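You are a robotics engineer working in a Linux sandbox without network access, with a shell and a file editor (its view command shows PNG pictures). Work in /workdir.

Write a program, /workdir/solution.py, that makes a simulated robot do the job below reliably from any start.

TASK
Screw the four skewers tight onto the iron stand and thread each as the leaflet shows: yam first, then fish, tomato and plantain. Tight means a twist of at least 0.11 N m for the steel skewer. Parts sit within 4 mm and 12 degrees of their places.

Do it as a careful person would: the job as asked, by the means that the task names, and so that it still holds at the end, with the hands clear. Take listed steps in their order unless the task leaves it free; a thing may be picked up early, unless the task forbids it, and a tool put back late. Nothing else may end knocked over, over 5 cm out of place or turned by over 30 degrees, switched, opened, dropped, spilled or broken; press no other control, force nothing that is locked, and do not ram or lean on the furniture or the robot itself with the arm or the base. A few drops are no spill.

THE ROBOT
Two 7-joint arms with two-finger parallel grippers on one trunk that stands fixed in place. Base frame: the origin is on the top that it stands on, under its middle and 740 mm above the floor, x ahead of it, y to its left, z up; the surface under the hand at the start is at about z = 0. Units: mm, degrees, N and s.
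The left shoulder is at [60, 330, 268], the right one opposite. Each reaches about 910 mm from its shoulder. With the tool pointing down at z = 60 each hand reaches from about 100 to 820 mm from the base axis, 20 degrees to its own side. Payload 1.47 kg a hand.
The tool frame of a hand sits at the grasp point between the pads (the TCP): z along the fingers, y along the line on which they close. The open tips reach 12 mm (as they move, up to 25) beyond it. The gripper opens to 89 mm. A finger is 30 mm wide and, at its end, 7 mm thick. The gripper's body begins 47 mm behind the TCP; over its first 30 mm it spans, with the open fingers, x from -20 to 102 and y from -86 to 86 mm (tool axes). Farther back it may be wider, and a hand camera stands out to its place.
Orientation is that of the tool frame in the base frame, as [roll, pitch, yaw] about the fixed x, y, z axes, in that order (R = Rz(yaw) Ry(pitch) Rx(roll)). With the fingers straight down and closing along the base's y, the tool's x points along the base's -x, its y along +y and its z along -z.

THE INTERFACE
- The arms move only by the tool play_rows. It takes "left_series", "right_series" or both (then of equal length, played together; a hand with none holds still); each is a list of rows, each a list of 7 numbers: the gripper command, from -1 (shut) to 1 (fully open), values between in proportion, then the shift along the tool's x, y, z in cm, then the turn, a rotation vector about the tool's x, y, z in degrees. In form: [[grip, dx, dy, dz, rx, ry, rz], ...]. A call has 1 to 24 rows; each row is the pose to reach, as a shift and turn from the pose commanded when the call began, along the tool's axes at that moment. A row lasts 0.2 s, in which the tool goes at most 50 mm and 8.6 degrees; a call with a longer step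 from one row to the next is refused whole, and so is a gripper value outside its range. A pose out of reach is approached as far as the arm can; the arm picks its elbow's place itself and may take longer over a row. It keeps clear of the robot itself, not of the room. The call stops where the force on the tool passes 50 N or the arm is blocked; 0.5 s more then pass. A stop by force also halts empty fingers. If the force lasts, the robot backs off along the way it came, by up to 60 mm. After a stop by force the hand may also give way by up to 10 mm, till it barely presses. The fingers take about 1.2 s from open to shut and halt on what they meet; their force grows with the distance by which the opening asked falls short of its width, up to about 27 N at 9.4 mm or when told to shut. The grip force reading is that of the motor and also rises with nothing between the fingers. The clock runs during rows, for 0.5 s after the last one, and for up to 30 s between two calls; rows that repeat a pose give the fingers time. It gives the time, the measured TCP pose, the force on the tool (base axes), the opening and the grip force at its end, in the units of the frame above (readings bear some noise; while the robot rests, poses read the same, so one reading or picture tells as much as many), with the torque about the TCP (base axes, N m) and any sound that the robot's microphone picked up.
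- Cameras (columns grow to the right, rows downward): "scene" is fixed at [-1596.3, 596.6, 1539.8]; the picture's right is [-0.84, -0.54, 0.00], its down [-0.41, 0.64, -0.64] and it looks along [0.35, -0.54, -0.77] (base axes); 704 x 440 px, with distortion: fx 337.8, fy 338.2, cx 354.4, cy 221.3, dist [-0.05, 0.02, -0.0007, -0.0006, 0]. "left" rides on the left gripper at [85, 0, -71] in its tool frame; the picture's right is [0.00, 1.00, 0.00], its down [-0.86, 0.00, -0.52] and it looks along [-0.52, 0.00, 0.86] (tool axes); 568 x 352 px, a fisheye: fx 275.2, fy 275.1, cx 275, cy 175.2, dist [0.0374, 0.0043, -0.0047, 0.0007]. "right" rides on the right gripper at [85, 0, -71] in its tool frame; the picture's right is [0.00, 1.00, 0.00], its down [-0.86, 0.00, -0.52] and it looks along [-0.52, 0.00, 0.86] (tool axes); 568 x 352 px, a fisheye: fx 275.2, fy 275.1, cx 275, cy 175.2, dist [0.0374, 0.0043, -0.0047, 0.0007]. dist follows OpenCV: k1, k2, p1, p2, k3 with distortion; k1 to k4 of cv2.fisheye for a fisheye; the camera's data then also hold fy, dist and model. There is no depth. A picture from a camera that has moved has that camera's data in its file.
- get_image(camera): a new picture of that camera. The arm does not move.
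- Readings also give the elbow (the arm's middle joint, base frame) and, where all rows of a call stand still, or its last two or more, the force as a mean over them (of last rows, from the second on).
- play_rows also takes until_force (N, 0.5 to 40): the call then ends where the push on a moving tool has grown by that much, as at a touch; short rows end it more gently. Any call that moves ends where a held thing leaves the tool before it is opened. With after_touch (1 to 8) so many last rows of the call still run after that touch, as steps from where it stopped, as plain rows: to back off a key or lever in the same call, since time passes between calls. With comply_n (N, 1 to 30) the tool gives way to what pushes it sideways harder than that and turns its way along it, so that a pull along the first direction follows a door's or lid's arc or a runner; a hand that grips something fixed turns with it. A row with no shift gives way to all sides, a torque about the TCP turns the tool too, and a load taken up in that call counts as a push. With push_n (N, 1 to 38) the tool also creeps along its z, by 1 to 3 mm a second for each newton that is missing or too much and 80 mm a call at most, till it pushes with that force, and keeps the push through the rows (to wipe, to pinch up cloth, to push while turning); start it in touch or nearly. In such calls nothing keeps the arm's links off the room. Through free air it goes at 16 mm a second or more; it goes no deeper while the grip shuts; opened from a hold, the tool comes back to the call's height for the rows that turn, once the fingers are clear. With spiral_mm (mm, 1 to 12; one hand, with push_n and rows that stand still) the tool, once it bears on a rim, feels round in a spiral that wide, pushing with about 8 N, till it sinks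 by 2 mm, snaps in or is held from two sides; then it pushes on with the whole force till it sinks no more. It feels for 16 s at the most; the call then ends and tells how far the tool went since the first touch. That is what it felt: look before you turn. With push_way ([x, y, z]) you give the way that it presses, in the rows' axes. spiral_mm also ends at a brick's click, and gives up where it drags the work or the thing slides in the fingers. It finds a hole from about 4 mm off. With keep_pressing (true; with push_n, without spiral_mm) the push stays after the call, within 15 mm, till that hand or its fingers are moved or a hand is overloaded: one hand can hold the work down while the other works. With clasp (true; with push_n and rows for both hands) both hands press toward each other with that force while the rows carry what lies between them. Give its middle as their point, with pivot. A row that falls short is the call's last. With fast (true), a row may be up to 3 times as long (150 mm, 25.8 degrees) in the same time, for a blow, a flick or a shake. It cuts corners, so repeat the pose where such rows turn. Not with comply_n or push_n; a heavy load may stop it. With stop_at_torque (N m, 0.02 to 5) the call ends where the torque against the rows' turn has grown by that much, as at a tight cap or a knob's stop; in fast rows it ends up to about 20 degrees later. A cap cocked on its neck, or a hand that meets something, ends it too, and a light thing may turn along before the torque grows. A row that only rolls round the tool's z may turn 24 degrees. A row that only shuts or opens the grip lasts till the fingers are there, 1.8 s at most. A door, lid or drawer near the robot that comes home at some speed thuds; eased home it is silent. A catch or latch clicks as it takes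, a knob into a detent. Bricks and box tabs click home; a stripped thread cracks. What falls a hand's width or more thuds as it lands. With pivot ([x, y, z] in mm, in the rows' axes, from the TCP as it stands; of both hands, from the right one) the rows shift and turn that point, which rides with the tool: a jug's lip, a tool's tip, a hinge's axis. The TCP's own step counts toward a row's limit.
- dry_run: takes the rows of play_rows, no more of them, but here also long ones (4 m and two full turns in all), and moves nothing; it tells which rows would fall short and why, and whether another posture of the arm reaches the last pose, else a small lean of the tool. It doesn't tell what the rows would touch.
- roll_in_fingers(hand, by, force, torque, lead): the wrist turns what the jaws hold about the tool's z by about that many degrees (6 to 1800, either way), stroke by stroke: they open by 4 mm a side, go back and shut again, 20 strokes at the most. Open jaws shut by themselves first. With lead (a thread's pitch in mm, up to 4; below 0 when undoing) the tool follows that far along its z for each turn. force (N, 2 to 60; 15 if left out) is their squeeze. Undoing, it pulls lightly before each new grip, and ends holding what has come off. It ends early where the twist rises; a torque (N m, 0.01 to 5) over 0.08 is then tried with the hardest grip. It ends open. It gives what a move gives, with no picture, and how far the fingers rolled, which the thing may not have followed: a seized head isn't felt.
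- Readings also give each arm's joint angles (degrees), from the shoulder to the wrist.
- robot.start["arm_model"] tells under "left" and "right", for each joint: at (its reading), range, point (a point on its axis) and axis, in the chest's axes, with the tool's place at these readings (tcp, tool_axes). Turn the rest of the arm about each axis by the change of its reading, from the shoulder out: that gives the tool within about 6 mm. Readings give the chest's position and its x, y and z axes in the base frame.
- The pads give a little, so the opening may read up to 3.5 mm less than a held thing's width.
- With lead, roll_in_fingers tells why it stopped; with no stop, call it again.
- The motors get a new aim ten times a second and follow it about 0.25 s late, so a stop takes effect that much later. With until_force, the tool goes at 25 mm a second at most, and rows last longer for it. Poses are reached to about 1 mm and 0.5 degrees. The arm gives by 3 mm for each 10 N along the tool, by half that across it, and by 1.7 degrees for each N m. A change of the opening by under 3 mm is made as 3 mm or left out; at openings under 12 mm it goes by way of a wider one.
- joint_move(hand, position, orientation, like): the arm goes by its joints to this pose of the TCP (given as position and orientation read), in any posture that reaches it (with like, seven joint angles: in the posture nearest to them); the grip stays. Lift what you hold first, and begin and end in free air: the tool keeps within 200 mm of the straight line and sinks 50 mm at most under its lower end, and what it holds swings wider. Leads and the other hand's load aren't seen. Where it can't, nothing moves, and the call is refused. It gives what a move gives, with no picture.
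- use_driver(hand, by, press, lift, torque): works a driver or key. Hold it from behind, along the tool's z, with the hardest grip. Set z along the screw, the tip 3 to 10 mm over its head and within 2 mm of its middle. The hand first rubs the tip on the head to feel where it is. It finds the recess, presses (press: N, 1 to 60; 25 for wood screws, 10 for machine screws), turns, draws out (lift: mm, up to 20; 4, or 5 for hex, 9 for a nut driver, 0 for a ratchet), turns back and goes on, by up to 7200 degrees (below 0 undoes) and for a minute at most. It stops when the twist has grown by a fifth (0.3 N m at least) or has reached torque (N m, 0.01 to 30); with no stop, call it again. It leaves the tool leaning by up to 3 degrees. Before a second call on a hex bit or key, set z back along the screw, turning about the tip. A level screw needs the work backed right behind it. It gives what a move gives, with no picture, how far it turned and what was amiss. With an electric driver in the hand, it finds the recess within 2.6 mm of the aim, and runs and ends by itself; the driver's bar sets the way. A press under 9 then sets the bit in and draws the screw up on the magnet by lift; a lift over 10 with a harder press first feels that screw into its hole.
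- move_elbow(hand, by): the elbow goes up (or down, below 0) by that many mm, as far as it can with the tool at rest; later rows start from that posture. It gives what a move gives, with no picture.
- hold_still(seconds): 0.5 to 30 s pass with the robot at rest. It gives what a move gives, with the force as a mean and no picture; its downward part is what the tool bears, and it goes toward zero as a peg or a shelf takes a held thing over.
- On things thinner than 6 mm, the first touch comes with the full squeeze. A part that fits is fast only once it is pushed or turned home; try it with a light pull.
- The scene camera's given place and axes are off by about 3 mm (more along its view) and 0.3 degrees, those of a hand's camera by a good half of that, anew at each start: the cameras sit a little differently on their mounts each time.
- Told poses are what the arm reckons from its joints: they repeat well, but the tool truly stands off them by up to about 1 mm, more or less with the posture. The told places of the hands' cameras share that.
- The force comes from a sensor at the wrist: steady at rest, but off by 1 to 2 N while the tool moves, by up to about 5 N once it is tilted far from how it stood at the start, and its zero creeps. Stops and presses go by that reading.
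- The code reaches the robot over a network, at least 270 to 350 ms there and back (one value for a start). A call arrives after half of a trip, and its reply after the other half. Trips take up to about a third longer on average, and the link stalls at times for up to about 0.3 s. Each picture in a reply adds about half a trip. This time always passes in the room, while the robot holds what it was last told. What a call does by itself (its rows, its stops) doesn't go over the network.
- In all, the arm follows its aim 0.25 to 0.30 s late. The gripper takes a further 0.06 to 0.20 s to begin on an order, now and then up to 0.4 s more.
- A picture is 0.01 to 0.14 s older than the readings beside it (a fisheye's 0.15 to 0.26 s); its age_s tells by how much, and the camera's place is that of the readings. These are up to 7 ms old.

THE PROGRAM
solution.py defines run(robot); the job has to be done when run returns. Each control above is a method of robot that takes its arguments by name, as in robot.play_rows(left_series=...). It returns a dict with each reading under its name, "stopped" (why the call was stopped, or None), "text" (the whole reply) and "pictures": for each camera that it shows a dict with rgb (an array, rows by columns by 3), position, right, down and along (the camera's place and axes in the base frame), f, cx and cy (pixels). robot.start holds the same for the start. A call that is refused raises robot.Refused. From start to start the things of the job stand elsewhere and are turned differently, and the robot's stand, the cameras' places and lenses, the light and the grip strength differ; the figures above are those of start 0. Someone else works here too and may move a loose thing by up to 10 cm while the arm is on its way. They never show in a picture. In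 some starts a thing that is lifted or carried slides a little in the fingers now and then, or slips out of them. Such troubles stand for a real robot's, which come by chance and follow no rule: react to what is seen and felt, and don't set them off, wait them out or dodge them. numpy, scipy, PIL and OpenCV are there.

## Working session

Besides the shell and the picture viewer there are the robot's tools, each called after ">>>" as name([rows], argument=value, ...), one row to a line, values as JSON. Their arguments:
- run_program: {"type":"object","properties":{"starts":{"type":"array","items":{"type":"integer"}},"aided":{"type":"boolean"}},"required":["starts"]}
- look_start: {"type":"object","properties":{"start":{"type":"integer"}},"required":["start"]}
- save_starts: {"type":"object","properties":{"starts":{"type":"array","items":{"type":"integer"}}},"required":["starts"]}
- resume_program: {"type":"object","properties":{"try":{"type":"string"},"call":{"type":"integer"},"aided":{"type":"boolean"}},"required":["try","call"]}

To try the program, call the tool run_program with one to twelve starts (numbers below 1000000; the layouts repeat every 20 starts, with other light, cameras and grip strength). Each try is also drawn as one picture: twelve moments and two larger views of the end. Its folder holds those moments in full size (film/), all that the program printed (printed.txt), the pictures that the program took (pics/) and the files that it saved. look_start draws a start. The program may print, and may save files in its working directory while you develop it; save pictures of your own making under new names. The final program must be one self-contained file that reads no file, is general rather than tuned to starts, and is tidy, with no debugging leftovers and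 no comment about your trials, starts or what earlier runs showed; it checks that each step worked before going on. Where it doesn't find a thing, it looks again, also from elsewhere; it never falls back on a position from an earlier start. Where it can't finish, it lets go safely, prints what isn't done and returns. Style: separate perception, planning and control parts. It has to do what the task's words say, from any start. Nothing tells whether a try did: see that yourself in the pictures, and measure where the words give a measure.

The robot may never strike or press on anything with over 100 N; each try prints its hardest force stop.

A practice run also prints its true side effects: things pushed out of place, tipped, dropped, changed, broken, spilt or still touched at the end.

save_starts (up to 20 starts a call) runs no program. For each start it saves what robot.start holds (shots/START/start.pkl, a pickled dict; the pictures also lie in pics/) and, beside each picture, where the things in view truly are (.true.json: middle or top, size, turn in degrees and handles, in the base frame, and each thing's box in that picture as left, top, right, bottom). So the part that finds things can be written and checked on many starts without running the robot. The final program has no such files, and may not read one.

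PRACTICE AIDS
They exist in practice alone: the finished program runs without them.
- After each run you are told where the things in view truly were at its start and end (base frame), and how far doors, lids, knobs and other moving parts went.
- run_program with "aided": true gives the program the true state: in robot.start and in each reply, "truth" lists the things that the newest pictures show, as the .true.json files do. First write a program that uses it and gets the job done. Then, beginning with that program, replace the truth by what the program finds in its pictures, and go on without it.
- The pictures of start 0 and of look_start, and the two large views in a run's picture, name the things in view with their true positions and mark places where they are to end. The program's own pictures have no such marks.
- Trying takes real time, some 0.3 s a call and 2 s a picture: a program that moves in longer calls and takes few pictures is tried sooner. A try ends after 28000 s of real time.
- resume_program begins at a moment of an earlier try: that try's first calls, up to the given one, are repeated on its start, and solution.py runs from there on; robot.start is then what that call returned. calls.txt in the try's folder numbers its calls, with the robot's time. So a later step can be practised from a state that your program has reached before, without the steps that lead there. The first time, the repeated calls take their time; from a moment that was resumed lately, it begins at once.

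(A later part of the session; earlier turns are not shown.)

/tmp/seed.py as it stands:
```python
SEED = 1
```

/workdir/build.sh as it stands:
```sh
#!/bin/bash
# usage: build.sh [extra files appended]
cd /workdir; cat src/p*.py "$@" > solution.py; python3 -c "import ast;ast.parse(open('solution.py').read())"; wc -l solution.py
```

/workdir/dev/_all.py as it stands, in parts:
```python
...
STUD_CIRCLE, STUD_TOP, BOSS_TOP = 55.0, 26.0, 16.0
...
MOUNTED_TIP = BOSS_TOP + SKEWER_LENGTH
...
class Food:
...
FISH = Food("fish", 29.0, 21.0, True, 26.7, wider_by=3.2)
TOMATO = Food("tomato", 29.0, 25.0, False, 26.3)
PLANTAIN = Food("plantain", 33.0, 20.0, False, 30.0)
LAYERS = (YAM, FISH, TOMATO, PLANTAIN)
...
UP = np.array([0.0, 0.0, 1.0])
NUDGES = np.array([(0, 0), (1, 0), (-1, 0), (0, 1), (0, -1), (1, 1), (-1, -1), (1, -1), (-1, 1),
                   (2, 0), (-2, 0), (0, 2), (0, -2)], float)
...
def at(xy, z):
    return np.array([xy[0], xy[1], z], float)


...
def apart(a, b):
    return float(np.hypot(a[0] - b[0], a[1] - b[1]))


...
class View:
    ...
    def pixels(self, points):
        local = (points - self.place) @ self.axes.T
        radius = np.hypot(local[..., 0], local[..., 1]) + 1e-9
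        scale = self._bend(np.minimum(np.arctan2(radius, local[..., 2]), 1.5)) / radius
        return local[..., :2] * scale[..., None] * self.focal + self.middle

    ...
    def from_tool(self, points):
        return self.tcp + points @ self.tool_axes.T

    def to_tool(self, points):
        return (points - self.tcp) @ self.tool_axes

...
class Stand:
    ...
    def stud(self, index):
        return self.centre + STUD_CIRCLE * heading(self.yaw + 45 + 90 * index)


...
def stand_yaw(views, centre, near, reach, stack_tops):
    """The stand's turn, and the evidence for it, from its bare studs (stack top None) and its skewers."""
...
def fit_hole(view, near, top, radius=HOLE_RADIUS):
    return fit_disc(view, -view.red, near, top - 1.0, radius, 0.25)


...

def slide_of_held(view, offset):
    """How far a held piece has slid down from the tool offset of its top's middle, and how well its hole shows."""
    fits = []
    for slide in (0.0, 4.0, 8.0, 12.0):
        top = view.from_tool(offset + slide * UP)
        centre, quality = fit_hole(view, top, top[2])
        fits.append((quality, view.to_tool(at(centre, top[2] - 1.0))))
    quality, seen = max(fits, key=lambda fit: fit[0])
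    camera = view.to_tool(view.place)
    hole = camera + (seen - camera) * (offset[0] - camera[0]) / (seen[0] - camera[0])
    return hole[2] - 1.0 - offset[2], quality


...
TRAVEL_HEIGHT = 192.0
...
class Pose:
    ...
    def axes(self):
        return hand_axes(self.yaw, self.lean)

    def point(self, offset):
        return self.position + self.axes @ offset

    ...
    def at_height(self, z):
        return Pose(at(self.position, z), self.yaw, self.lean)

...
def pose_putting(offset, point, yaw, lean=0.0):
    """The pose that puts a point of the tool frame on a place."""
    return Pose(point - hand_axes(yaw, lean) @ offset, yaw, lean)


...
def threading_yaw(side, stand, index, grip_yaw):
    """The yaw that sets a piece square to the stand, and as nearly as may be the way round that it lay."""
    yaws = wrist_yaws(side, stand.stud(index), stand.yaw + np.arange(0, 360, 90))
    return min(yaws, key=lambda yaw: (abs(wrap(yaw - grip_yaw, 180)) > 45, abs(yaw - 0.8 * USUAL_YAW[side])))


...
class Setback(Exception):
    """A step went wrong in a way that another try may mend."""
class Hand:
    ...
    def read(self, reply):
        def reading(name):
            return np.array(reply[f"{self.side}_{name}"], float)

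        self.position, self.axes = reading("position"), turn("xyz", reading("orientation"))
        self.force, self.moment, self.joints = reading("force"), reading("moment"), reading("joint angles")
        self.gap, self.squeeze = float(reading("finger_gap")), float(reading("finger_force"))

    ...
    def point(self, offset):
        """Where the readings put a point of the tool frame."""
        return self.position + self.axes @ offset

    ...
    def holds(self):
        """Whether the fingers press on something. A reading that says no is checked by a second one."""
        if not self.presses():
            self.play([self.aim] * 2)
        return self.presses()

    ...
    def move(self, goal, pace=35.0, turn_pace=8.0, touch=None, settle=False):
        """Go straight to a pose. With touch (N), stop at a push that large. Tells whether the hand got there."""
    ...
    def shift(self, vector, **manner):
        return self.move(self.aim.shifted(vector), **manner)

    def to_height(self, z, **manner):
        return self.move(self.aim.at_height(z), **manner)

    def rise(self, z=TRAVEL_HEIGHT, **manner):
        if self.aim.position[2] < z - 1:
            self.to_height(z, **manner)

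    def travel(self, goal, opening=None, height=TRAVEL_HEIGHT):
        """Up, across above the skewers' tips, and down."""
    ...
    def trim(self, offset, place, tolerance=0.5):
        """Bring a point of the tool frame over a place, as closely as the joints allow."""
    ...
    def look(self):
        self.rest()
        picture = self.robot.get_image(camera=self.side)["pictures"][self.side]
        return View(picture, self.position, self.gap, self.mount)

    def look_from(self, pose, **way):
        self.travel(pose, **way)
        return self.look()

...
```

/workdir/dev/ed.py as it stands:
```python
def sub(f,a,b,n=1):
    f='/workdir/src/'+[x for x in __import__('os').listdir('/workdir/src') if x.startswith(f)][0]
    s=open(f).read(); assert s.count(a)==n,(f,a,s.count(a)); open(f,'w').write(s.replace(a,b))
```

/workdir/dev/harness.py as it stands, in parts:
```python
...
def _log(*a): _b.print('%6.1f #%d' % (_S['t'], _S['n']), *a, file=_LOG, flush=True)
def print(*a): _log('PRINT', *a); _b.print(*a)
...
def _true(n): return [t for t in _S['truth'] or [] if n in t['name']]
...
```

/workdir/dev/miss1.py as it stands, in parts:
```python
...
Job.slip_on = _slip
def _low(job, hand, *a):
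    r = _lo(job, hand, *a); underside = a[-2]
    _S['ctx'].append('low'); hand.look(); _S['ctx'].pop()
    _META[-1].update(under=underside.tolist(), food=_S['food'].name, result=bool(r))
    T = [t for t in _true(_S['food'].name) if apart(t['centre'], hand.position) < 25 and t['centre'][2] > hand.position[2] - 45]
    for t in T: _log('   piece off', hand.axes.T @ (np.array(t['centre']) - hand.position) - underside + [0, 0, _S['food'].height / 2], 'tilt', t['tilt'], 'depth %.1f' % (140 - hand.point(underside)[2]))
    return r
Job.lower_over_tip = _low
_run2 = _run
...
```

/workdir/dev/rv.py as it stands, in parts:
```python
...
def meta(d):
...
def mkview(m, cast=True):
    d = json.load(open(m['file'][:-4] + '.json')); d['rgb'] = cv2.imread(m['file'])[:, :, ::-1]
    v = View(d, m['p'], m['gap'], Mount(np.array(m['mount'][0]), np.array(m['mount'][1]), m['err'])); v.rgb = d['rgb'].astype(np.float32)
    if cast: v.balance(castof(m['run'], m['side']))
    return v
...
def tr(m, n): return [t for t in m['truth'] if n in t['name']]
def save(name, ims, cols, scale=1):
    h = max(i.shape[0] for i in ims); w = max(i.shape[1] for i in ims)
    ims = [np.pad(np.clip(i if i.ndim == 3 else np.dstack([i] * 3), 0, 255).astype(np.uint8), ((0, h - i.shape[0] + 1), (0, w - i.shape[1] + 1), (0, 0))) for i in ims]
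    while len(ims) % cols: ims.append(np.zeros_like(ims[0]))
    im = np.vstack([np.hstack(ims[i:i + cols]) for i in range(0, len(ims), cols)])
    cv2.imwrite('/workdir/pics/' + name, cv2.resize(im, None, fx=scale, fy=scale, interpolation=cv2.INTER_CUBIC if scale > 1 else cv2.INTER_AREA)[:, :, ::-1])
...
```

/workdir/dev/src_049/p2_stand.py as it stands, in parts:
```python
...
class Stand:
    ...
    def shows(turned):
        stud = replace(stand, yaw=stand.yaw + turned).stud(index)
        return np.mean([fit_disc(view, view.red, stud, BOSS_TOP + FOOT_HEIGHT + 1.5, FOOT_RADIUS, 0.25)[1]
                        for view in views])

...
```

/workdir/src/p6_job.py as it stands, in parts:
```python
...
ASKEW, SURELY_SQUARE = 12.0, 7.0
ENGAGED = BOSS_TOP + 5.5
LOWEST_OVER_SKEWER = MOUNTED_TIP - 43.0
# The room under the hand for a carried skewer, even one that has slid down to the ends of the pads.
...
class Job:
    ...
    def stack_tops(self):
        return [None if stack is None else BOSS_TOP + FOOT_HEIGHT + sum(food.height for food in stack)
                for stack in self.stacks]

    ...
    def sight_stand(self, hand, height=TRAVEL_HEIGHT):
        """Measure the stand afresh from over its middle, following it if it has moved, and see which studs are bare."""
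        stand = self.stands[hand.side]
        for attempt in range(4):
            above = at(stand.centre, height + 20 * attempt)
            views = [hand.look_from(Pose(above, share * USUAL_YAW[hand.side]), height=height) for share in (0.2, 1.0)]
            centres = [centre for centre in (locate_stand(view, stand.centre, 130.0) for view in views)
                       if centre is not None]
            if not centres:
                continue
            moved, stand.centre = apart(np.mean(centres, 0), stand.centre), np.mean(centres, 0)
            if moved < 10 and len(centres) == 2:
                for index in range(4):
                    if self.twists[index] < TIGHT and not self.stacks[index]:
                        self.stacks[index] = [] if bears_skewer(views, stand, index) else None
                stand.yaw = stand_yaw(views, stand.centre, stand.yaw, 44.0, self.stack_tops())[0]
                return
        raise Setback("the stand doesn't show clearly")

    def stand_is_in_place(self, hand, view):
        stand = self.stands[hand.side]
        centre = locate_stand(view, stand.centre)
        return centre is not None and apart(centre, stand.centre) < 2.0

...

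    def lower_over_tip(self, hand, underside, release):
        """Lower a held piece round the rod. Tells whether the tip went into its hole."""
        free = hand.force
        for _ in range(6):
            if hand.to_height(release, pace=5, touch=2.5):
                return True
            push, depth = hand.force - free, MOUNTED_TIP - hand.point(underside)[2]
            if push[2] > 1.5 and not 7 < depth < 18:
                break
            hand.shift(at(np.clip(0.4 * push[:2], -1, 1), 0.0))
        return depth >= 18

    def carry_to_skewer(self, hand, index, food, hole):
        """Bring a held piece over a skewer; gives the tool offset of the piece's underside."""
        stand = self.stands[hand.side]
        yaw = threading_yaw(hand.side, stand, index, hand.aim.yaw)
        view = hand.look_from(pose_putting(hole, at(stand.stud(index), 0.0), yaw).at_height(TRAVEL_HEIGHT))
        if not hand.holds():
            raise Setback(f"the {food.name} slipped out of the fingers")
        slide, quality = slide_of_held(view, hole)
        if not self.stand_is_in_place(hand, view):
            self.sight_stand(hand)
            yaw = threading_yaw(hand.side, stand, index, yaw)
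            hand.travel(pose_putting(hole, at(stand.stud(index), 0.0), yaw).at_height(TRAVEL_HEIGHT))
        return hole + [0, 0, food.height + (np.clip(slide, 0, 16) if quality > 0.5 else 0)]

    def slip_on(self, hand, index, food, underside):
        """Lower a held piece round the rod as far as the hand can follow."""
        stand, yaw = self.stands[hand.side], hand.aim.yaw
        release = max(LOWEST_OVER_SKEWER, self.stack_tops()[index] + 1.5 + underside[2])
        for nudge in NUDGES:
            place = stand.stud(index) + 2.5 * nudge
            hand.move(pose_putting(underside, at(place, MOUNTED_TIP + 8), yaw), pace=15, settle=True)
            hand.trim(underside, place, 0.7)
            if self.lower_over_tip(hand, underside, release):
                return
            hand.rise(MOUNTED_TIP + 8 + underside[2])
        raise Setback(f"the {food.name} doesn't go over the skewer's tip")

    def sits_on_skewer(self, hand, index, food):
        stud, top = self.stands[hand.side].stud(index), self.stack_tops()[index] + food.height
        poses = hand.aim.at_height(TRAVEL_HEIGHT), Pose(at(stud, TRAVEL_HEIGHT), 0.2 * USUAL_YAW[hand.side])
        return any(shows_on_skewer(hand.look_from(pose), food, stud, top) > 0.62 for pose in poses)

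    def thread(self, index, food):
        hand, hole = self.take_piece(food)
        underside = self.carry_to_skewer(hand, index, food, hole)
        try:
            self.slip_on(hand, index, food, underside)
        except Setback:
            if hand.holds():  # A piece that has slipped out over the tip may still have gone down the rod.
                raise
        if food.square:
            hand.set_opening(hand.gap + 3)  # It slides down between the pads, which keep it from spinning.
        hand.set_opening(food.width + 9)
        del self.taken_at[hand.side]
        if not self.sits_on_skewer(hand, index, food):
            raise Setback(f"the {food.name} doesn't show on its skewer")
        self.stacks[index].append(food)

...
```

```bash
cd /workdir/dev; cat > t53.py <<'EOF'
from rv import *
M=[m for m in meta('063_start547') if m['tag']=='low']
F={f.name:f for f in LAYERS}; ims=[]
def slide2(view, offset, slides):
    fits = []
    for slide in slides:
        top = view.from_tool(offset + slide * UP)
        centre, quality = fit_hole(view, top, top[2])
        fits.append((quality, view.to_tool(at(centre, top[2] - 1.0))))
    quality, seen = max(fits, key=lambda fit: fit[0])
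    camera = view.to_tool(view.place)
    hole = camera + (seen - camera) * (offset[0] - camera[0]) / (seen[0] - camera[0])
    return hole[2] - 1.0 - offset[2], quality
for m in M:
    v=mkview(m,False); f=F[m['food']]; u=np.array(m['under']); hole=u-[0,0,f.height]
    T=[t for t in tr(m,f.name) if apart(t['centre'],m['p'])<25 and t['centre'][2]>m['p'][2]-45]
    off=m['R'].T@(np.array(T[0]['centre'])-m['p'])-u+[0,0,f.height/2] if T else np.zeros(3)
    s,q=slide2(v,hole,np.arange(-16,13,4.))
    print(m['n'],f.name,'true',off.round(1),'tilt',T and T[0]['tilt'],'depth %.0f'%(140-m['p'][2]+u[2]),'-> %.1f q %.2f'%(s,q))
    p=v.pixels(v.from_tool(hole)).astype(int); im=v.rgb[max(p[1]-70,0):p[1]+90,p[0]-70:p[0]+70].copy()
    cv2.circle(im,(70,70),2,(0,255,0),-1); cv2.putText(im,str(m['n']),(3,15),0,0.5,(0,255,0)); ims.append(im)
save('a.png',ims,8)
EOF
python3 t53.py
```

```text
64 fish true [-1.8  0.6 -9.6] tilt 3 depth 7 -> -11.0 q 0.93
81 fish true [ -2.6   0.2 -24.7] tilt 2 depth 21 -> 15.9 q 0.64
128 fish true [  0.4   0.6 -12.5] tilt 3 depth 12 -> -13.0 q 0.93
145 fish true [  0.7   0.4 -32.1] tilt 9 depth 29 -> 11.6 q 0.78
226 fish true [-0.5  0.5 -0.7] tilt 4 depth 14 -> 0.5 q 0.98
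240 fish true [-0.5  0.5  0.4] tilt 0 depth 69 -> 0.1 q 0.90
299 fish true [-0.1  0.7 -1.1] tilt 4 depth 8 -> -0.6 q 0.98
317 fish true [-1.1  0.8 -1. ] tilt 0 depth 33 -> -1.0 q 0.92
349 fish true [ 4.4 -3.1 11.4] tilt 0 depth 74 -> -2.0 q 0.94
618 tomato true [ 2.7  0.5 -0.3] tilt 6 depth 10 -> -0.1 q 0.91
634 tomato true [ 2.4 -0.3 -0.6] tilt 0 depth 63 -> 0.6 q 0.66
693 tomato true [-1.1  0.5 -3. ] tilt 17 depth 12 -> -7.3 q 0.93
712 tomato true [ -4.1   0.3 -13.7] tilt 35 depth 14 -> -17.9 q 0.53
729 tomato true [ -2.6   0.4 -19.2] tilt 28 depth 27 -> 11.7 q 0.86
761 tomato true [ 1.   0.3 -0.9] tilt 1 depth 16 -> 0.4 q 0.92
777 tomato true [ 0.5  1.  -0.2] tilt 0 depth 64 -> -0.5 q 0.74
807 plantain true [1.1 0.3 0.1] tilt 2 depth 38 -> -2.4 q 0.88
835 plantain true [0. 0. 0.] tilt [] depth 38 -> -14.0 q 0.98
866 plantain true [-7.6 -0.2  1.1] tilt 77 depth 14 -> 13.5 q 0.80
874 plantain true [-8.7  0.5  1.6] tilt 87 depth 32 -> 9.5 q 0.84
919 plantain true [-1.2  0.  -8.6] tilt 6 depth 9 -> -9.1 q 1.00
936 plantain true [ -7.   -0.6 -17.6] tilt 36 depth 19 -> 1.8 q 0.48
```

View /workdir/pics/a.png

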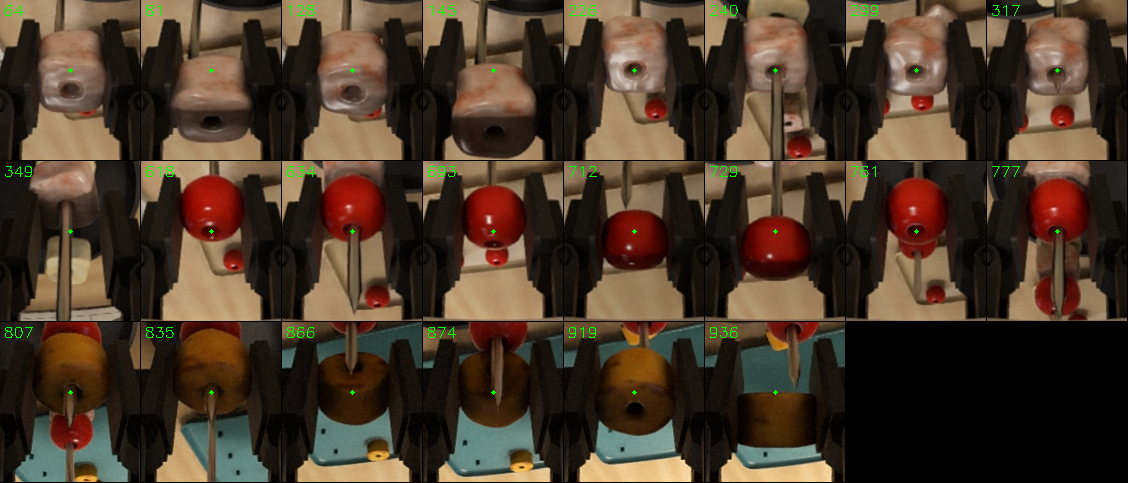

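```bash
cd /workdir; cat > /tmp/e.py <<'EOF'
from ed import sub
sub('p0', 'Food("tomato", 29.0, 25.0, False, 26.3)', 'Food("tomato", 29.0, 26.0, False, 26.3)')
sub('p3', '''def slide_of_held(view, offset):
    """How far a held piece has slid down from the tool offset of its top's middle, and how well its hole shows."""
    fits = []
    for slide in (0.0, 4.0, 8.0, 12.0):
''', '''def slide_of_held(view, offset, guesses):
    """How far a held piece has slid down from the tool offset of its top's middle; None where no hole shows."""
    fits = []
    for slide in guesses:
''')
sub('p3', "    return hole[2] - 1.0 - offset[2], quality\n", "    return hole[2] - 1.0 - offset[2] if quality > 0.55 else None\n")
src = open('/workdir/src/p6_job.py').read()
a = src.index('    def lower_over_tip('); b = src.index('    def sits_on_skewer(')
new = '''    def carry_to_skewer(self, hand, index, food, hole):
        """Bring a held piece over a skewer; gives the tool offset of the piece's top as it then sits."""
        stand = self.stands[hand.side]
        yaw = threading_yaw(hand.side, stand, index, hand.aim.yaw)
        view = hand.look_from(pose_putting(hole, at(stand.stud(index), 0.0), yaw).at_height(TRAVEL_HEIGHT))
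        if not hand.holds():
            raise Setback(f"the {food.name} slipped out of the fingers")
        if not self.stand_is_in_place(hand, view):
            self.sight_stand(hand)
            yaw = threading_yaw(hand.side, stand, index, yaw)
            hand.travel(pose_putting(hole, at(stand.stud(index), 0.0), yaw).at_height(TRAVEL_HEIGHT))
        return hole + (slide_of_held(view, hole, (0, 4, 8, 12)) or 0.0) * UP

    def lower_over_tip(self, hand, food, hole, release):
        """Lower a held piece. Tells whether the tip went into its hole; one that misses pushes the piece up."""
        free = hand.force
        for _ in range(10):
            if hand.to_height(release, pace=5, touch=2.5):
                return True
            slide = slide_of_held(hand.look(), hole, (0, -4))
            push, depth = hand.force - free, MOUNTED_TIP + food.height - hand.point(hole)[2] + (slide or 0.0)
            if depth < THREADED and (slide is None or slide < -2.5) or depth >= THREADED and push[2] > 1.5:
                break
            hand.shift(at(np.clip(0.4 * push[:2], -1, 1), 0.0))
        return depth >= THREADED

    def slip_on(self, hand, index, food, hole):
        """Feel for the skewer's tip with a held piece, and lower it round the rod as far as the hand can follow."""
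        stand, yaw, underside = self.stands[hand.side], hand.aim.yaw, hole + food.height * UP
        release = max(LOWEST_OVER_SKEWER, self.stack_tops()[index] + 1.5 + underside[2])
        for nudge in NUDGES:
            place = stand.stud(index) + 2.5 * nudge
            hand.move(pose_putting(underside, at(place, MOUNTED_TIP + 8), yaw), pace=15, settle=True)
            hand.trim(underside, place, 0.7)
            if self.lower_over_tip(hand, food, hole, release):
                return
            hand.rise(MOUNTED_TIP + 8 + underside[2])
            slide = slide_of_held(hand.look(), hole, (0, -4, -8))
            if slide is None or hole[2] + slide < -10:
                break
            hole = hole + slide * UP
        raise Setback(f"the {food.name} doesn't go over the skewer's tip")

'''
open('/workdir/src/p6_job.py', 'w').write(src[:a] + new + src[b:])
sub('p6', '''        underside = self.carry_to_skewer(hand, index, food, hole)
        try:
            self.slip_on(hand, index, food, underside)
''', '''        hole = self.carry_to_skewer(hand, index, food, hole)
        try:
            self.slip_on(hand, index, food, hole)
''')
sub('p6', '''ENGAGED = BOSS_TOP + 5.5
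''', '''ENGAGED, THREADED = BOSS_TOP + 5.5, 18.0
''')
sub('p6', '''        stand = self.stands[hand.side]
        for attempt in range(4):
            above''', '''        stand = self.stands[hand.side]
        before = stand.centre
        for attempt in range(4):
            above''')
sub('p6', '''                stand.yaw = stand_yaw(views, stand.centre, stand.yaw, 44.0, self.stack_tops())[0]
''', '''                # Over the tomatoes too little of the rods shows to better the turn of a stand that hasn't moved.
                if apart(stand.centre, before) > 2.5 or not all(TOMATO in (stack or ()) for stack in self.stacks):
                    stand.yaw = stand_yaw(views, stand.centre, stand.yaw, 44.0, self.stack_tops())[0]
''')
EOF
cd dev; PYTHONPATH=. python3 /tmp/e.py; cd ..; awk 'length>120' src/*.py; grep -n "stand_yaw(" src/*.py
python3 - <<'EOF'
s=open('/workdir/dev/miss1.py').read()
a=s.index('def _low('); b=s.index('Job.lower_over_tip = _low')
s=s[:a]+'''def _low(job, hand, food, hole, release):
    r = _lo(job, hand, food, hole, release)
    T = [t for t in _true(food.name) if apart(t['centre'], hand.position) < 25 and t['centre'][2] > hand.position[2] - 45]
    for t in T: _log('   piece off', hand.axes.T @ (np.array(t['centre']) - hand.position) - hole - [0, 0, food.height / 2], 'tilt', t['tilt'], 'depth %.1f' % (140 + food.height - hand.point(hole)[2]))
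    return r
'''+s[b:]
open('/workdir/dev/miss1.py','w').write(s)
EOF
./build.sh dev/harness.py /tmp/seed.py dev/miss1.py
```

```text
src/p2_stand.py:116:def stand_yaw(views, centre, near, reach, stack_tops):
src/p6_job.py:143:                self.stands[hand.side] = Stand(centre, stand_yaw(views, centre, 0.0, 45.0, self.stack_tops())[0])
src/p6_job.py:197:                    stand.yaw = stand_yaw(views, stand.centre, stand.yaw, 44.0, self.stack_tops())[0]
1859 solution.py
```

>>> resume_program(try="060_start547", call=366, aided=true)

```text
start 547: the program ran to its end; ended at 2519 s after 1225 calls; force stops 0; side effects: none; picture: runs/064_start547/film.png
truly, at the start (base frame, mm): iron skewer stand middle [267.0, -183.0, 13.0], turned 77.0 degrees; yam chunk middle [209.0, 152.0, 15.0], turned -90.0 degrees; fish chunk middle [196.0, -357.0, 15.0], turned -91.0 degrees; cherry tomato middle [195.0, -423.0, 17.0], turned -91.0 degrees; plantain chunk middle [273.0, 152.0, 14.0], turned -90.0 degrees; yam chunk middle [209.0, 94.0, 15.0], turned -90.0 degrees; fish chunk middle [254.0, -358.0, 15.0], turned -91.0 degrees; cherry tomato middle [252.0, -424.0, 17.0], turned -91.0 degrees; plantain chunk middle [273.0, 94.0, 14.0], turned -90.0 degrees; yam chunk middle [209.0, 36.0, 15.0], turned -90.0 degrees; fish chunk middle [312.0, -359.0, 15.0], turned -91.0 degrees; cherry tomato middle [310.0, -425.0, 17.0], turned -91.0 degrees; plantain chunk middle [273.0, 36.0, 14.0], turned -90.0 degrees; yam chunk middle [209.0, -22.0, 15.0], turned -90.0 degrees; fish chunk middle [370.0, -360.0, 15.0], turned -91.0 degrees; cherry tomato middle [368.0, -426.0, 17.0], turned -91.0 degrees
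truly, at the end (base frame, mm): iron skewer stand middle [266.0, -182.0, 13.0], turned 76.0 degrees; yam chunk middle [238.0, -135.0, 43.0], turned -103.0 degrees; fish chunk middle [314.0, -154.0, 65.0], turned -106.0 degrees; cherry tomato middle [314.0, -154.0, 88.0], turned -109.0 degrees; plantain chunk middle [295.0, -229.0, 110.0], turned -103.0 degrees; yam chunk middle [295.0, -229.0, 43.0], turned -97.0 degrees; fish chunk middle [238.0, -136.0, 65.0], turned -106.0 degrees; cherry tomato middle [237.0, -135.0, 88.0], turned -107.0 degrees; plantain chunk middle [272.0, 81.0, 20.0], turned -1.0 degrees; fish chunk middle [295.0, -229.0, 65.0], turned -105.0 degrees; cherry tomato middle [294.0, -230.0, 88.0], turned -114.0 degrees; plantain chunk middle [220.0, -211.0, 110.0], turned -111.0 degrees; yam chunk middle [313.0, -154.0, 43.0], turned -112.0 degrees; fish chunk middle [219.0, -211.0, 65.0], turned -103.0 degrees; cherry tomato middle [219.0, -211.0, 88.0], turned -116.0 degrees; plantain chunk middle [238.0, -135.0, 110.0], turned 154.0 degrees
Setback: the tomato doesn't go over the skewer's tip.
Setback: the fingers closed on no tomato.
Setback: the tomato doesn't go over the skewer's tip.
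Setback: the plantain doesn't go over the skewer's tip.
Setback: the plantain doesn't go over the skewer's tip.
Setback: the plantain doesn't go over the skewer's tip.
Setback: no loose plantain is in sight.
Setback: no loose plantain is in sight.
Setback: no loose plantain is in sight.
Setback: no loose plantain is in sight.
Setback: no loose plantain is in sight.
Not done: skewer 4 lacks plantain.
```

```bash
cd /workdir; cat > dev/t54.py <<'EOF'
import sys,re,glob
o=''
for l in open(glob.glob('/workdir/runs/'+sys.argv[1])[-1]+'/log.txt'):
    if 'ERROR' in l: o+='\n'+l[7:].strip()+' '
    elif 'slide_of_held' in l: o+=l.split('->')[1].strip()[:5]+' '
    elif 'lower_over' in l: o+='['+l.split('->')[1].split()[0]+']'
    elif 'piece off' in l: o+='{'+re.sub(r'\s+',' ',l.split('off')[1].strip())+'} '
    elif 'PRINT' in l or 'Error' in l: o+='\n  '+l[7:].strip()
print(o)
EOF
python3 dev/t54.py '064*'
```

```text
0.07 
#48 ERROR fish [ 4.3 -1.4] -1.29 -1.59 -3.83 [False]{[-0.4 0. -2.9] tilt 1 depth 1.4} -3.72 -2.02 -3.12 [False]{[-1.2 0.1 -3.5] tilt 2 depth 2.0} -3.20 0.07 -0.12 -0.04 [True]{[ 0.2 0.2 -0.3] tilt 2 depth 62.8} -0.05 
#107 ERROR fish [ 3.3 -1.1] -1.18 -2.47 -4.95 [False]{[-1.4 -0.1 -4.9] tilt 2 depth 4.4} -5.01 -0.54 -2.40 -3.82 [False]{[-0.9 0.6 -4.4] tilt 3 depth 2.9} -3.94 0.04 [True]{[-0.7 0.3 -0.8] tilt 3 depth 61.3} -0.02 
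#176 ERROR fish [-3.5  1.8] -0.34 -0.36 0.16 0.34 0.18 0.27 0.27 0.27 0.35 0.25 [False]{[ 0.4 0.4 -2.5] tilt 8 depth 6.0} 0.34 -0.35 0.23 -2.04 [True]{[-0.6 1. -2.9] tilt 1 depth 70.4} 2.62 
#263 ERROR fish [-4.6  3. ] 0.21 0.23 0.67 0.86 0.86 0.86 0.86 0.76 0.09 -0.61 [False]{[-0.1 0.4 -4.1] tilt 13 depth 16.6} -0.70 -0.32 -0.32 -0.32 -0.33 -0.92 -1.91 -3.09 [True]{[-1.3 0.7 -3.2] tilt 2 depth 71.7} -0.08 
#360 ERROR tomato [4.6 0.8] 1.43 2.59 3.58 3.07 None [False]{[ 5.5 0.3 -8. ] tilt 42 depth 10.0} None 
  #384 PRINT Setback: the tomato doesn't go over the skewer's tip.0.14 
#415 ERROR tomato [-5.1 -1.2] -2.19 -3.83 [False]{[-1. 0.7 -1.9] tilt 6 depth 1.9} -3.83 -2.45 -2.31 1.22 0.99 [True]{[0.9 0.4 1.2] tilt 0 depth 59.8} 
  #458 PRINT Setback: the fingers closed on no tomato.-0.31 
#487 ERROR tomato [ 1.  -3.9] -4.71 [False]{[-1.7 -0.1 -1. ] tilt 12 depth 1.0} -4.64 -3.30 [False]{[-2.5 -0.2 1.6] tilt 15 depth -2.7} -3.50 None [False]{[-4.2 0.2 4.5] tilt 27 depth -1.5} -3.19 
  #508 PRINT Setback: the tomato doesn't go over the skewer's tip.-0.31 
#539 ERROR tomato [-3.7  1.1] 0.45 0.45 0.43 -0.42 -0.47 [True]{[-0.4 0.3 0.4] tilt 0 depth 62.6} 0.39 
#576 ERROR tomato [-2.8  1.9] -0.62 1.73 1.94 1.78 [True]{[ 0.3 0.1 -0.1] tilt 0 depth 63.1} 0.31 
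#620 ERROR tomato [-0.3  3.6] 3.32 3.62 3.62 3.62 3.62 3.62 3.62 3.62 3.58 3.37 [False]{[-0.5 0.4 -0.5] tilt 14 depth 12.5} 3.30 0.10 -0.01 0.03 -0.01 0.06 0.12 -0.46 -0.43 -0.85 -1.40 [True]{[-0.5 0.3 -4.1] tilt 13 depth 21.1} 0.23 
#727 ERROR plantain [-1.   5.2] -5.00 [False]{[-0.6 -0.5 -0.2] tilt 17 depth 0.2} -5.01 None [False]{[-4.1 -0.2 5.3] tilt 39 depth -2.3} None 
  #744 PRINT Setback: the plantain doesn't go over the skewer's tip.0.09 
#774 ERROR plantain [ 4.4 -0.5] -1.37 -4.02 [False]{[ 0.2 0.1 -3. ] tilt 2 depth 1.0} -3.16 -0.65 -1.48 -1.59 -3.78 [False]{[-0.6 0.1 -2.3] tilt 0 depth 1.3} -4.79 0.89 1.19 [True]{[-0.2 -0.2 2.3] tilt 0 depth 29.7} -0.39 
#829 ERROR plantain [-0.9 -5.8] 3.96 -7.01 [False]{[ 3.9 -0.3 0.5] tilt 42 depth 2.5} -8.31 1.99 3.50 3.90 None [False]{[ 5.3 -0.3 8.5] tilt 66 depth -0.5} None 
  #860 PRINT Setback: the plantain doesn't go over the skewer's tip.-0.05 
#890 ERROR plantain [-0.8  4.6] -1.96 -3.94 [False]{[-0.7 -0.5 -0.8] tilt 14 depth 1.9} -3.94 None [False]{[-1.6 0. 4.1] tilt 30 depth -2.1} None 
  #910 PRINT Setback: the plantain doesn't go over the skewer's tip.-0.15 
#941 ERROR plantain [ 3.4 -0.7] 0.13 -0.43 0.18 0.39 0.30 0.30 -0.43 0.03 -0.43 [True]{[ 1. 0.3 -0.5] tilt 4 depth 37.5} -0.29 
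#995 ERROR plantain [3.4 3. ] -2.19 -2.06 -1.13 -1.16 0.77 [True]
  #1051 PRINT Setback: no loose plantain is in sight.
  #1093 PRINT Setback: no loose plantain is in sight.
  #1136 PRINT Setback: no loose plantain is in sight.
  #1179 PRINT Setback: no loose plantain is in sight.
  #1222 PRINT Setback: no loose plantain is in sight.
  #1223 PRINT Not done: skewer 4 lacks plantain.
```

```bash
cd /workdir; cat > /tmp/e.py <<'EOF'
from ed import sub
sub('p6', '''            hand.shift(at(np.clip(0.4 * push[:2], -1, 1), 0.0))
        return depth >= THREADED
''', '''            # A round piece tilts away from the tip's side, which shifts its hole in the picture as a slide would.
            tilt = 0.0 if food.square or slide is None else slide
            hand.shift(at(np.clip(0.4 * push[:2] - 0.5 * tilt * hand.axes[:2, 0], -1.5, 1.5), 0.0))
        return depth >= THREADED
''')
sub('p6', "place = stand.stud(index) + 2.5 * nudge\n", "place = stand.stud(index) + 2.5 * hand.axes[:2, :2] @ nudge\n")
EOF
cd dev; PYTHONPATH=. python3 /tmp/e.py; cd ..; awk 'length>120' src/*.py; echo "SEED = 2" > /tmp/seed.py; ./build.sh dev/harness.py /tmp/seed.py dev/miss1.py
```

```text
1861 solution.py
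```

>>> resume_program(try="060_start547", call=366, aided=true)

```text
start 547: the program ran to its end; ended at 2389 s after 1100 calls; force stops 0; side effects: none; picture: runs/065_start547/film.png
truly, at the start (base frame, mm): iron skewer stand middle [267.0, -183.0, 13.0], turned 77.0 degrees; yam chunk middle [209.0, 152.0, 15.0], turned -90.0 degrees; fish chunk middle [196.0, -357.0, 15.0], turned -91.0 degrees; cherry tomato middle [195.0, -423.0, 17.0], turned -91.0 degrees; plantain chunk middle [273.0, 152.0, 14.0], turned -90.0 degrees; yam chunk middle [209.0, 94.0, 15.0], turned -90.0 degrees; fish chunk middle [254.0, -358.0, 15.0], turned -91.0 degrees; cherry tomato middle [252.0, -424.0, 17.0], turned -91.0 degrees; plantain chunk middle [273.0, 94.0, 14.0], turned -90.0 degrees; yam chunk middle [209.0, 36.0, 15.0], turned -90.0 degrees; fish chunk middle [312.0, -359.0, 15.0], turned -91.0 degrees; cherry tomato middle [310.0, -425.0, 17.0], turned -91.0 degrees; plantain chunk middle [273.0, 36.0, 14.0], turned -90.0 degrees; yam chunk middle [209.0, -22.0, 15.0], turned -90.0 degrees; fish chunk middle [370.0, -360.0, 15.0], turned -91.0 degrees; cherry tomato middle [368.0, -426.0, 17.0], turned -91.0 degrees
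truly, at the end (base frame, mm): iron skewer stand middle [267.0, -182.0, 13.0], turned 76.0 degrees; yam chunk middle [238.0, -136.0, 43.0], turned -104.0 degrees; fish chunk middle [314.0, -153.0, 65.0], turned -104.0 degrees; cherry tomato middle [308.0, -74.0, 15.0], turned 35.0 degrees; plantain chunk middle [271.0, 153.0, 14.0], turned -90.0 degrees; yam chunk middle [295.0, -229.0, 43.0], turned -97.0 degrees; fish chunk middle [239.0, -135.0, 65.0], turned -96.0 degrees; cherry tomato middle [238.0, -135.0, 88.0], turned -106.0 degrees; plantain chunk middle [239.0, -135.0, 110.0], turned -90.0 degrees; fish chunk middle [295.0, -229.0, 65.0], turned -104.0 degrees; cherry tomato middle [294.0, -230.0, 88.0], turned -116.0 degrees; plantain chunk middle [219.0, -210.0, 110.0], turned -93.0 degrees; yam chunk middle [314.0, -154.0, 43.0], turned -112.0 degrees; plantain chunk middle [295.0, -229.0, 110.0], turned 102.0 degrees; steel skewer middle [314.0, -154.0, 78.0], turned -90.0 degrees; steel skewer middle [238.0, -135.0, 78.0], turned -90.0 degrees
Setback: the fish doesn't go over the skewer's tip.
Setback: the fish doesn't go over the skewer's tip.
Setback: the fish doesn't go over the skewer's tip.
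Setback: the fingers closed on no fish.
Setback: the fish doesn't go over the skewer's tip.
Setback: the tomato doesn't go over the skewer's tip.
Setback: the tomato doesn't show on its skewer.
Setback: the hand finds no way to take a piece of tomato.
Setback: no loose tomato is in sight.
Setback: no loose tomato is in sight.
Setback: no loose tomato is in sight.
Not done: skewer 4 lacks tomato, plantain.
```

```bash
cd /workdir; python3 dev/t54.py '065*'; grep "sight_spin\|turn_back" runs/065*/log.txt | cut -c1-120
```

```text
0.25 
#48 ERROR fish [-1.1  3.6] 1.73 1.73 1.47 1.45 1.40 1.27 0.97 0.95 0.15 -1.69 [True]{[-2.1 0.2 -1.5] tilt 5 depth 21.1} 0.04 
#109 ERROR fish [4.6 3. ] 0.88 None [False]{[ 3.8 -0.1 -1.4] tilt 34 depth 0.9} None 
  #123 PRINT Setback: the fish doesn't go over the skewer's tip.0.43 
#154 ERROR fish [-0.6 -4.8] -3.88 [False]{[-1. 0.7 -1. ] tilt 14 depth 0.5} -3.88 -0.20 -0.20 1.09 1.86 [True]{[-0.5 0.4 2.3] tilt 4 depth 66.2} 0.14 
#211 ERROR fish [3.4 1.2] 0.43 1.79 3.81 None [False]{[ 4.3 0.8 -4.3] tilt 42 depth 6.8} None 
  #231 PRINT Setback: the fish doesn't go over the skewer's tip.0.14 
#263 ERROR fish [-2.1 -3.2] -0.33 -0.59 1.17 1.24 [True]{[0.7 0.5 0.4] tilt 0 depth 71.1} 0.02 
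#311 ERROR fish [2.8 3.8] 3.94 3.94 None [False]{[ 4.9 0.9 -1. ] tilt 52 depth 5.5} None 
  #327 PRINT Setback: the fish doesn't go over the skewer's tip.
  #359 PRINT Setback: the fingers closed on no fish.-0.04 
#400 ERROR fish [-2.1 -3.8] -7.51 [False]{[-3.4 0.9 -0.9] tilt 26 depth 0.4} -8.38 1.13 3.06 None [False]{[0.5 0. 7. ] tilt 2 depth 12.5} -2.66 3.41 None [False]{[-6.2 0. 9.8] tilt 46 depth -5.3} -9.70 
  #433 PRINT Setback: the fish doesn't go over the skewer's tip.0.02 
#464 ERROR fish [-2.9 -3.2] 0.13 0.11 0.11 1.33 2.21 [True]{[0.1 0.4 0.9] tilt 0 depth 70.6} 0.29 
#508 ERROR tomato [-2.4 -5.4] -7.06 [False]{[-3.5 -0.3 -0.4] tilt 23 depth 0.4} -7.01 0.56 None [False]{[-1.8 0.7 5.1] tilt 29 depth 1.9} None 
  #527 PRINT Setback: the tomato doesn't go over the skewer's tip.0.04 
#557 ERROR tomato [1.6 3.9] 2.78 2.96 -0.19 -0.25 [True]{[-1.2 0.3 -0.9] tilt 3 depth 62.9} 0.03 
#589 ERROR tomato [-4.  -0.3] -0.10 -0.21 -0.31 -0.29 0.30 [True]{[-0.4 0.2 1. ] tilt 2 depth 63.0} 0.17 
#628 ERROR tomato [ 0.9 -5.6] -5.44 [False]{[-2.5 0.7 -1.3] tilt 14 depth 1.3} -5.50 -0.16 -0.12 -0.06 -0.06 0.18 0.18 0.61 0.79 1.14 1.51 [True]{[-0.9 0.4 3.2] tilt 4 depth 21.8} 0.60 
#701 ERROR tomato [ 3.5 -1.8] -0.42 -0.79 -1.04 -2.02 -2.78 [False]{[-1. 0.4 -5.5] tilt 9 depth 4.5} -2.88 -0.01 -0.47 -0.92 -1.03 -0.66 -0.68 -0.23 
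  #761 PRINT Setback: the tomato doesn't show on its skewer.
  #804 PRINT Setback: the hand finds no way to take a piece of tomato.
  #846 PRINT Setback: no loose tomato is in sight.
  #889 PRINT Setback: no loose tomato is in sight.
  #931 PRINT Setback: no loose tomato is in sight.-1.15 
#961 ERROR plantain [-1.5 -4.1] 3.96 3.66 -1.27 [True]{[-0.8 -0.3 -0.9] tilt 3 depth 36.9} -0.26 
#991 ERROR plantain [2.6 2. ] -0.36 -1.01 -0.94 [True]-0.80 
#1022 ERROR plantain [ 2.7 -2.4] 1.52 2.53 2.33 2.22 2.13 -2.69 [False]{[-0.1 -0.6 -2.7] tilt 10 depth 0.7} -2.80 1.93 3.73 3.74 3.78 2.80 3.00 2.47 2.03 1.78 -1.86 [True]{[ 1.6 0.4 -2.5] tilt 8 depth 21.5} 
  #1098 PRINT Not done: skewer 4 lacks tomato, plantain.
 881.0 #96 sight_spin (right, 2) -> 1.75 true yam  0 fish 0
1013.9 #187 sight_spin (right, 3) -> -1.25 true yam  7 fish 0
1169.3 #288 sight_spin (right, 1) -> 5.75 true yam  1 fish 8
1491.2 #493 sight_spin (right, 0) -> -2.25 true fish 0 yam  -8
```

```bash
cd /workdir; cat > /tmp/e.py <<'EOF'
from ed import sub
sub('p6', '''            # A round piece tilts away from the tip's side, which shifts its hole in the picture as a slide would.
            tilt = 0.0 if food.square or slide is None else slide
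            hand.shift(at(np.clip(0.4 * push[:2] - 0.5 * tilt * hand.axes[:2, 0], -1.5, 1.5), 0.0))
''', '''            # The piece tilts away from the tip's side, which shifts its hole in the picture as a slide would.
            hand.shift(at(np.clip(0.4 * push[:2] - 0.5 * (slide or 0.0) * hand.axes[:2, 0], -1.5, 1.5), 0.0))
''')
EOF
cd dev; PYTHONPATH=. python3 /tmp/e.py; cd ..; awk 'length>120' src/*.py; ./build.sh dev/harness.py; cp -r src dev/src_066
```

```text
1829 solution.py
```

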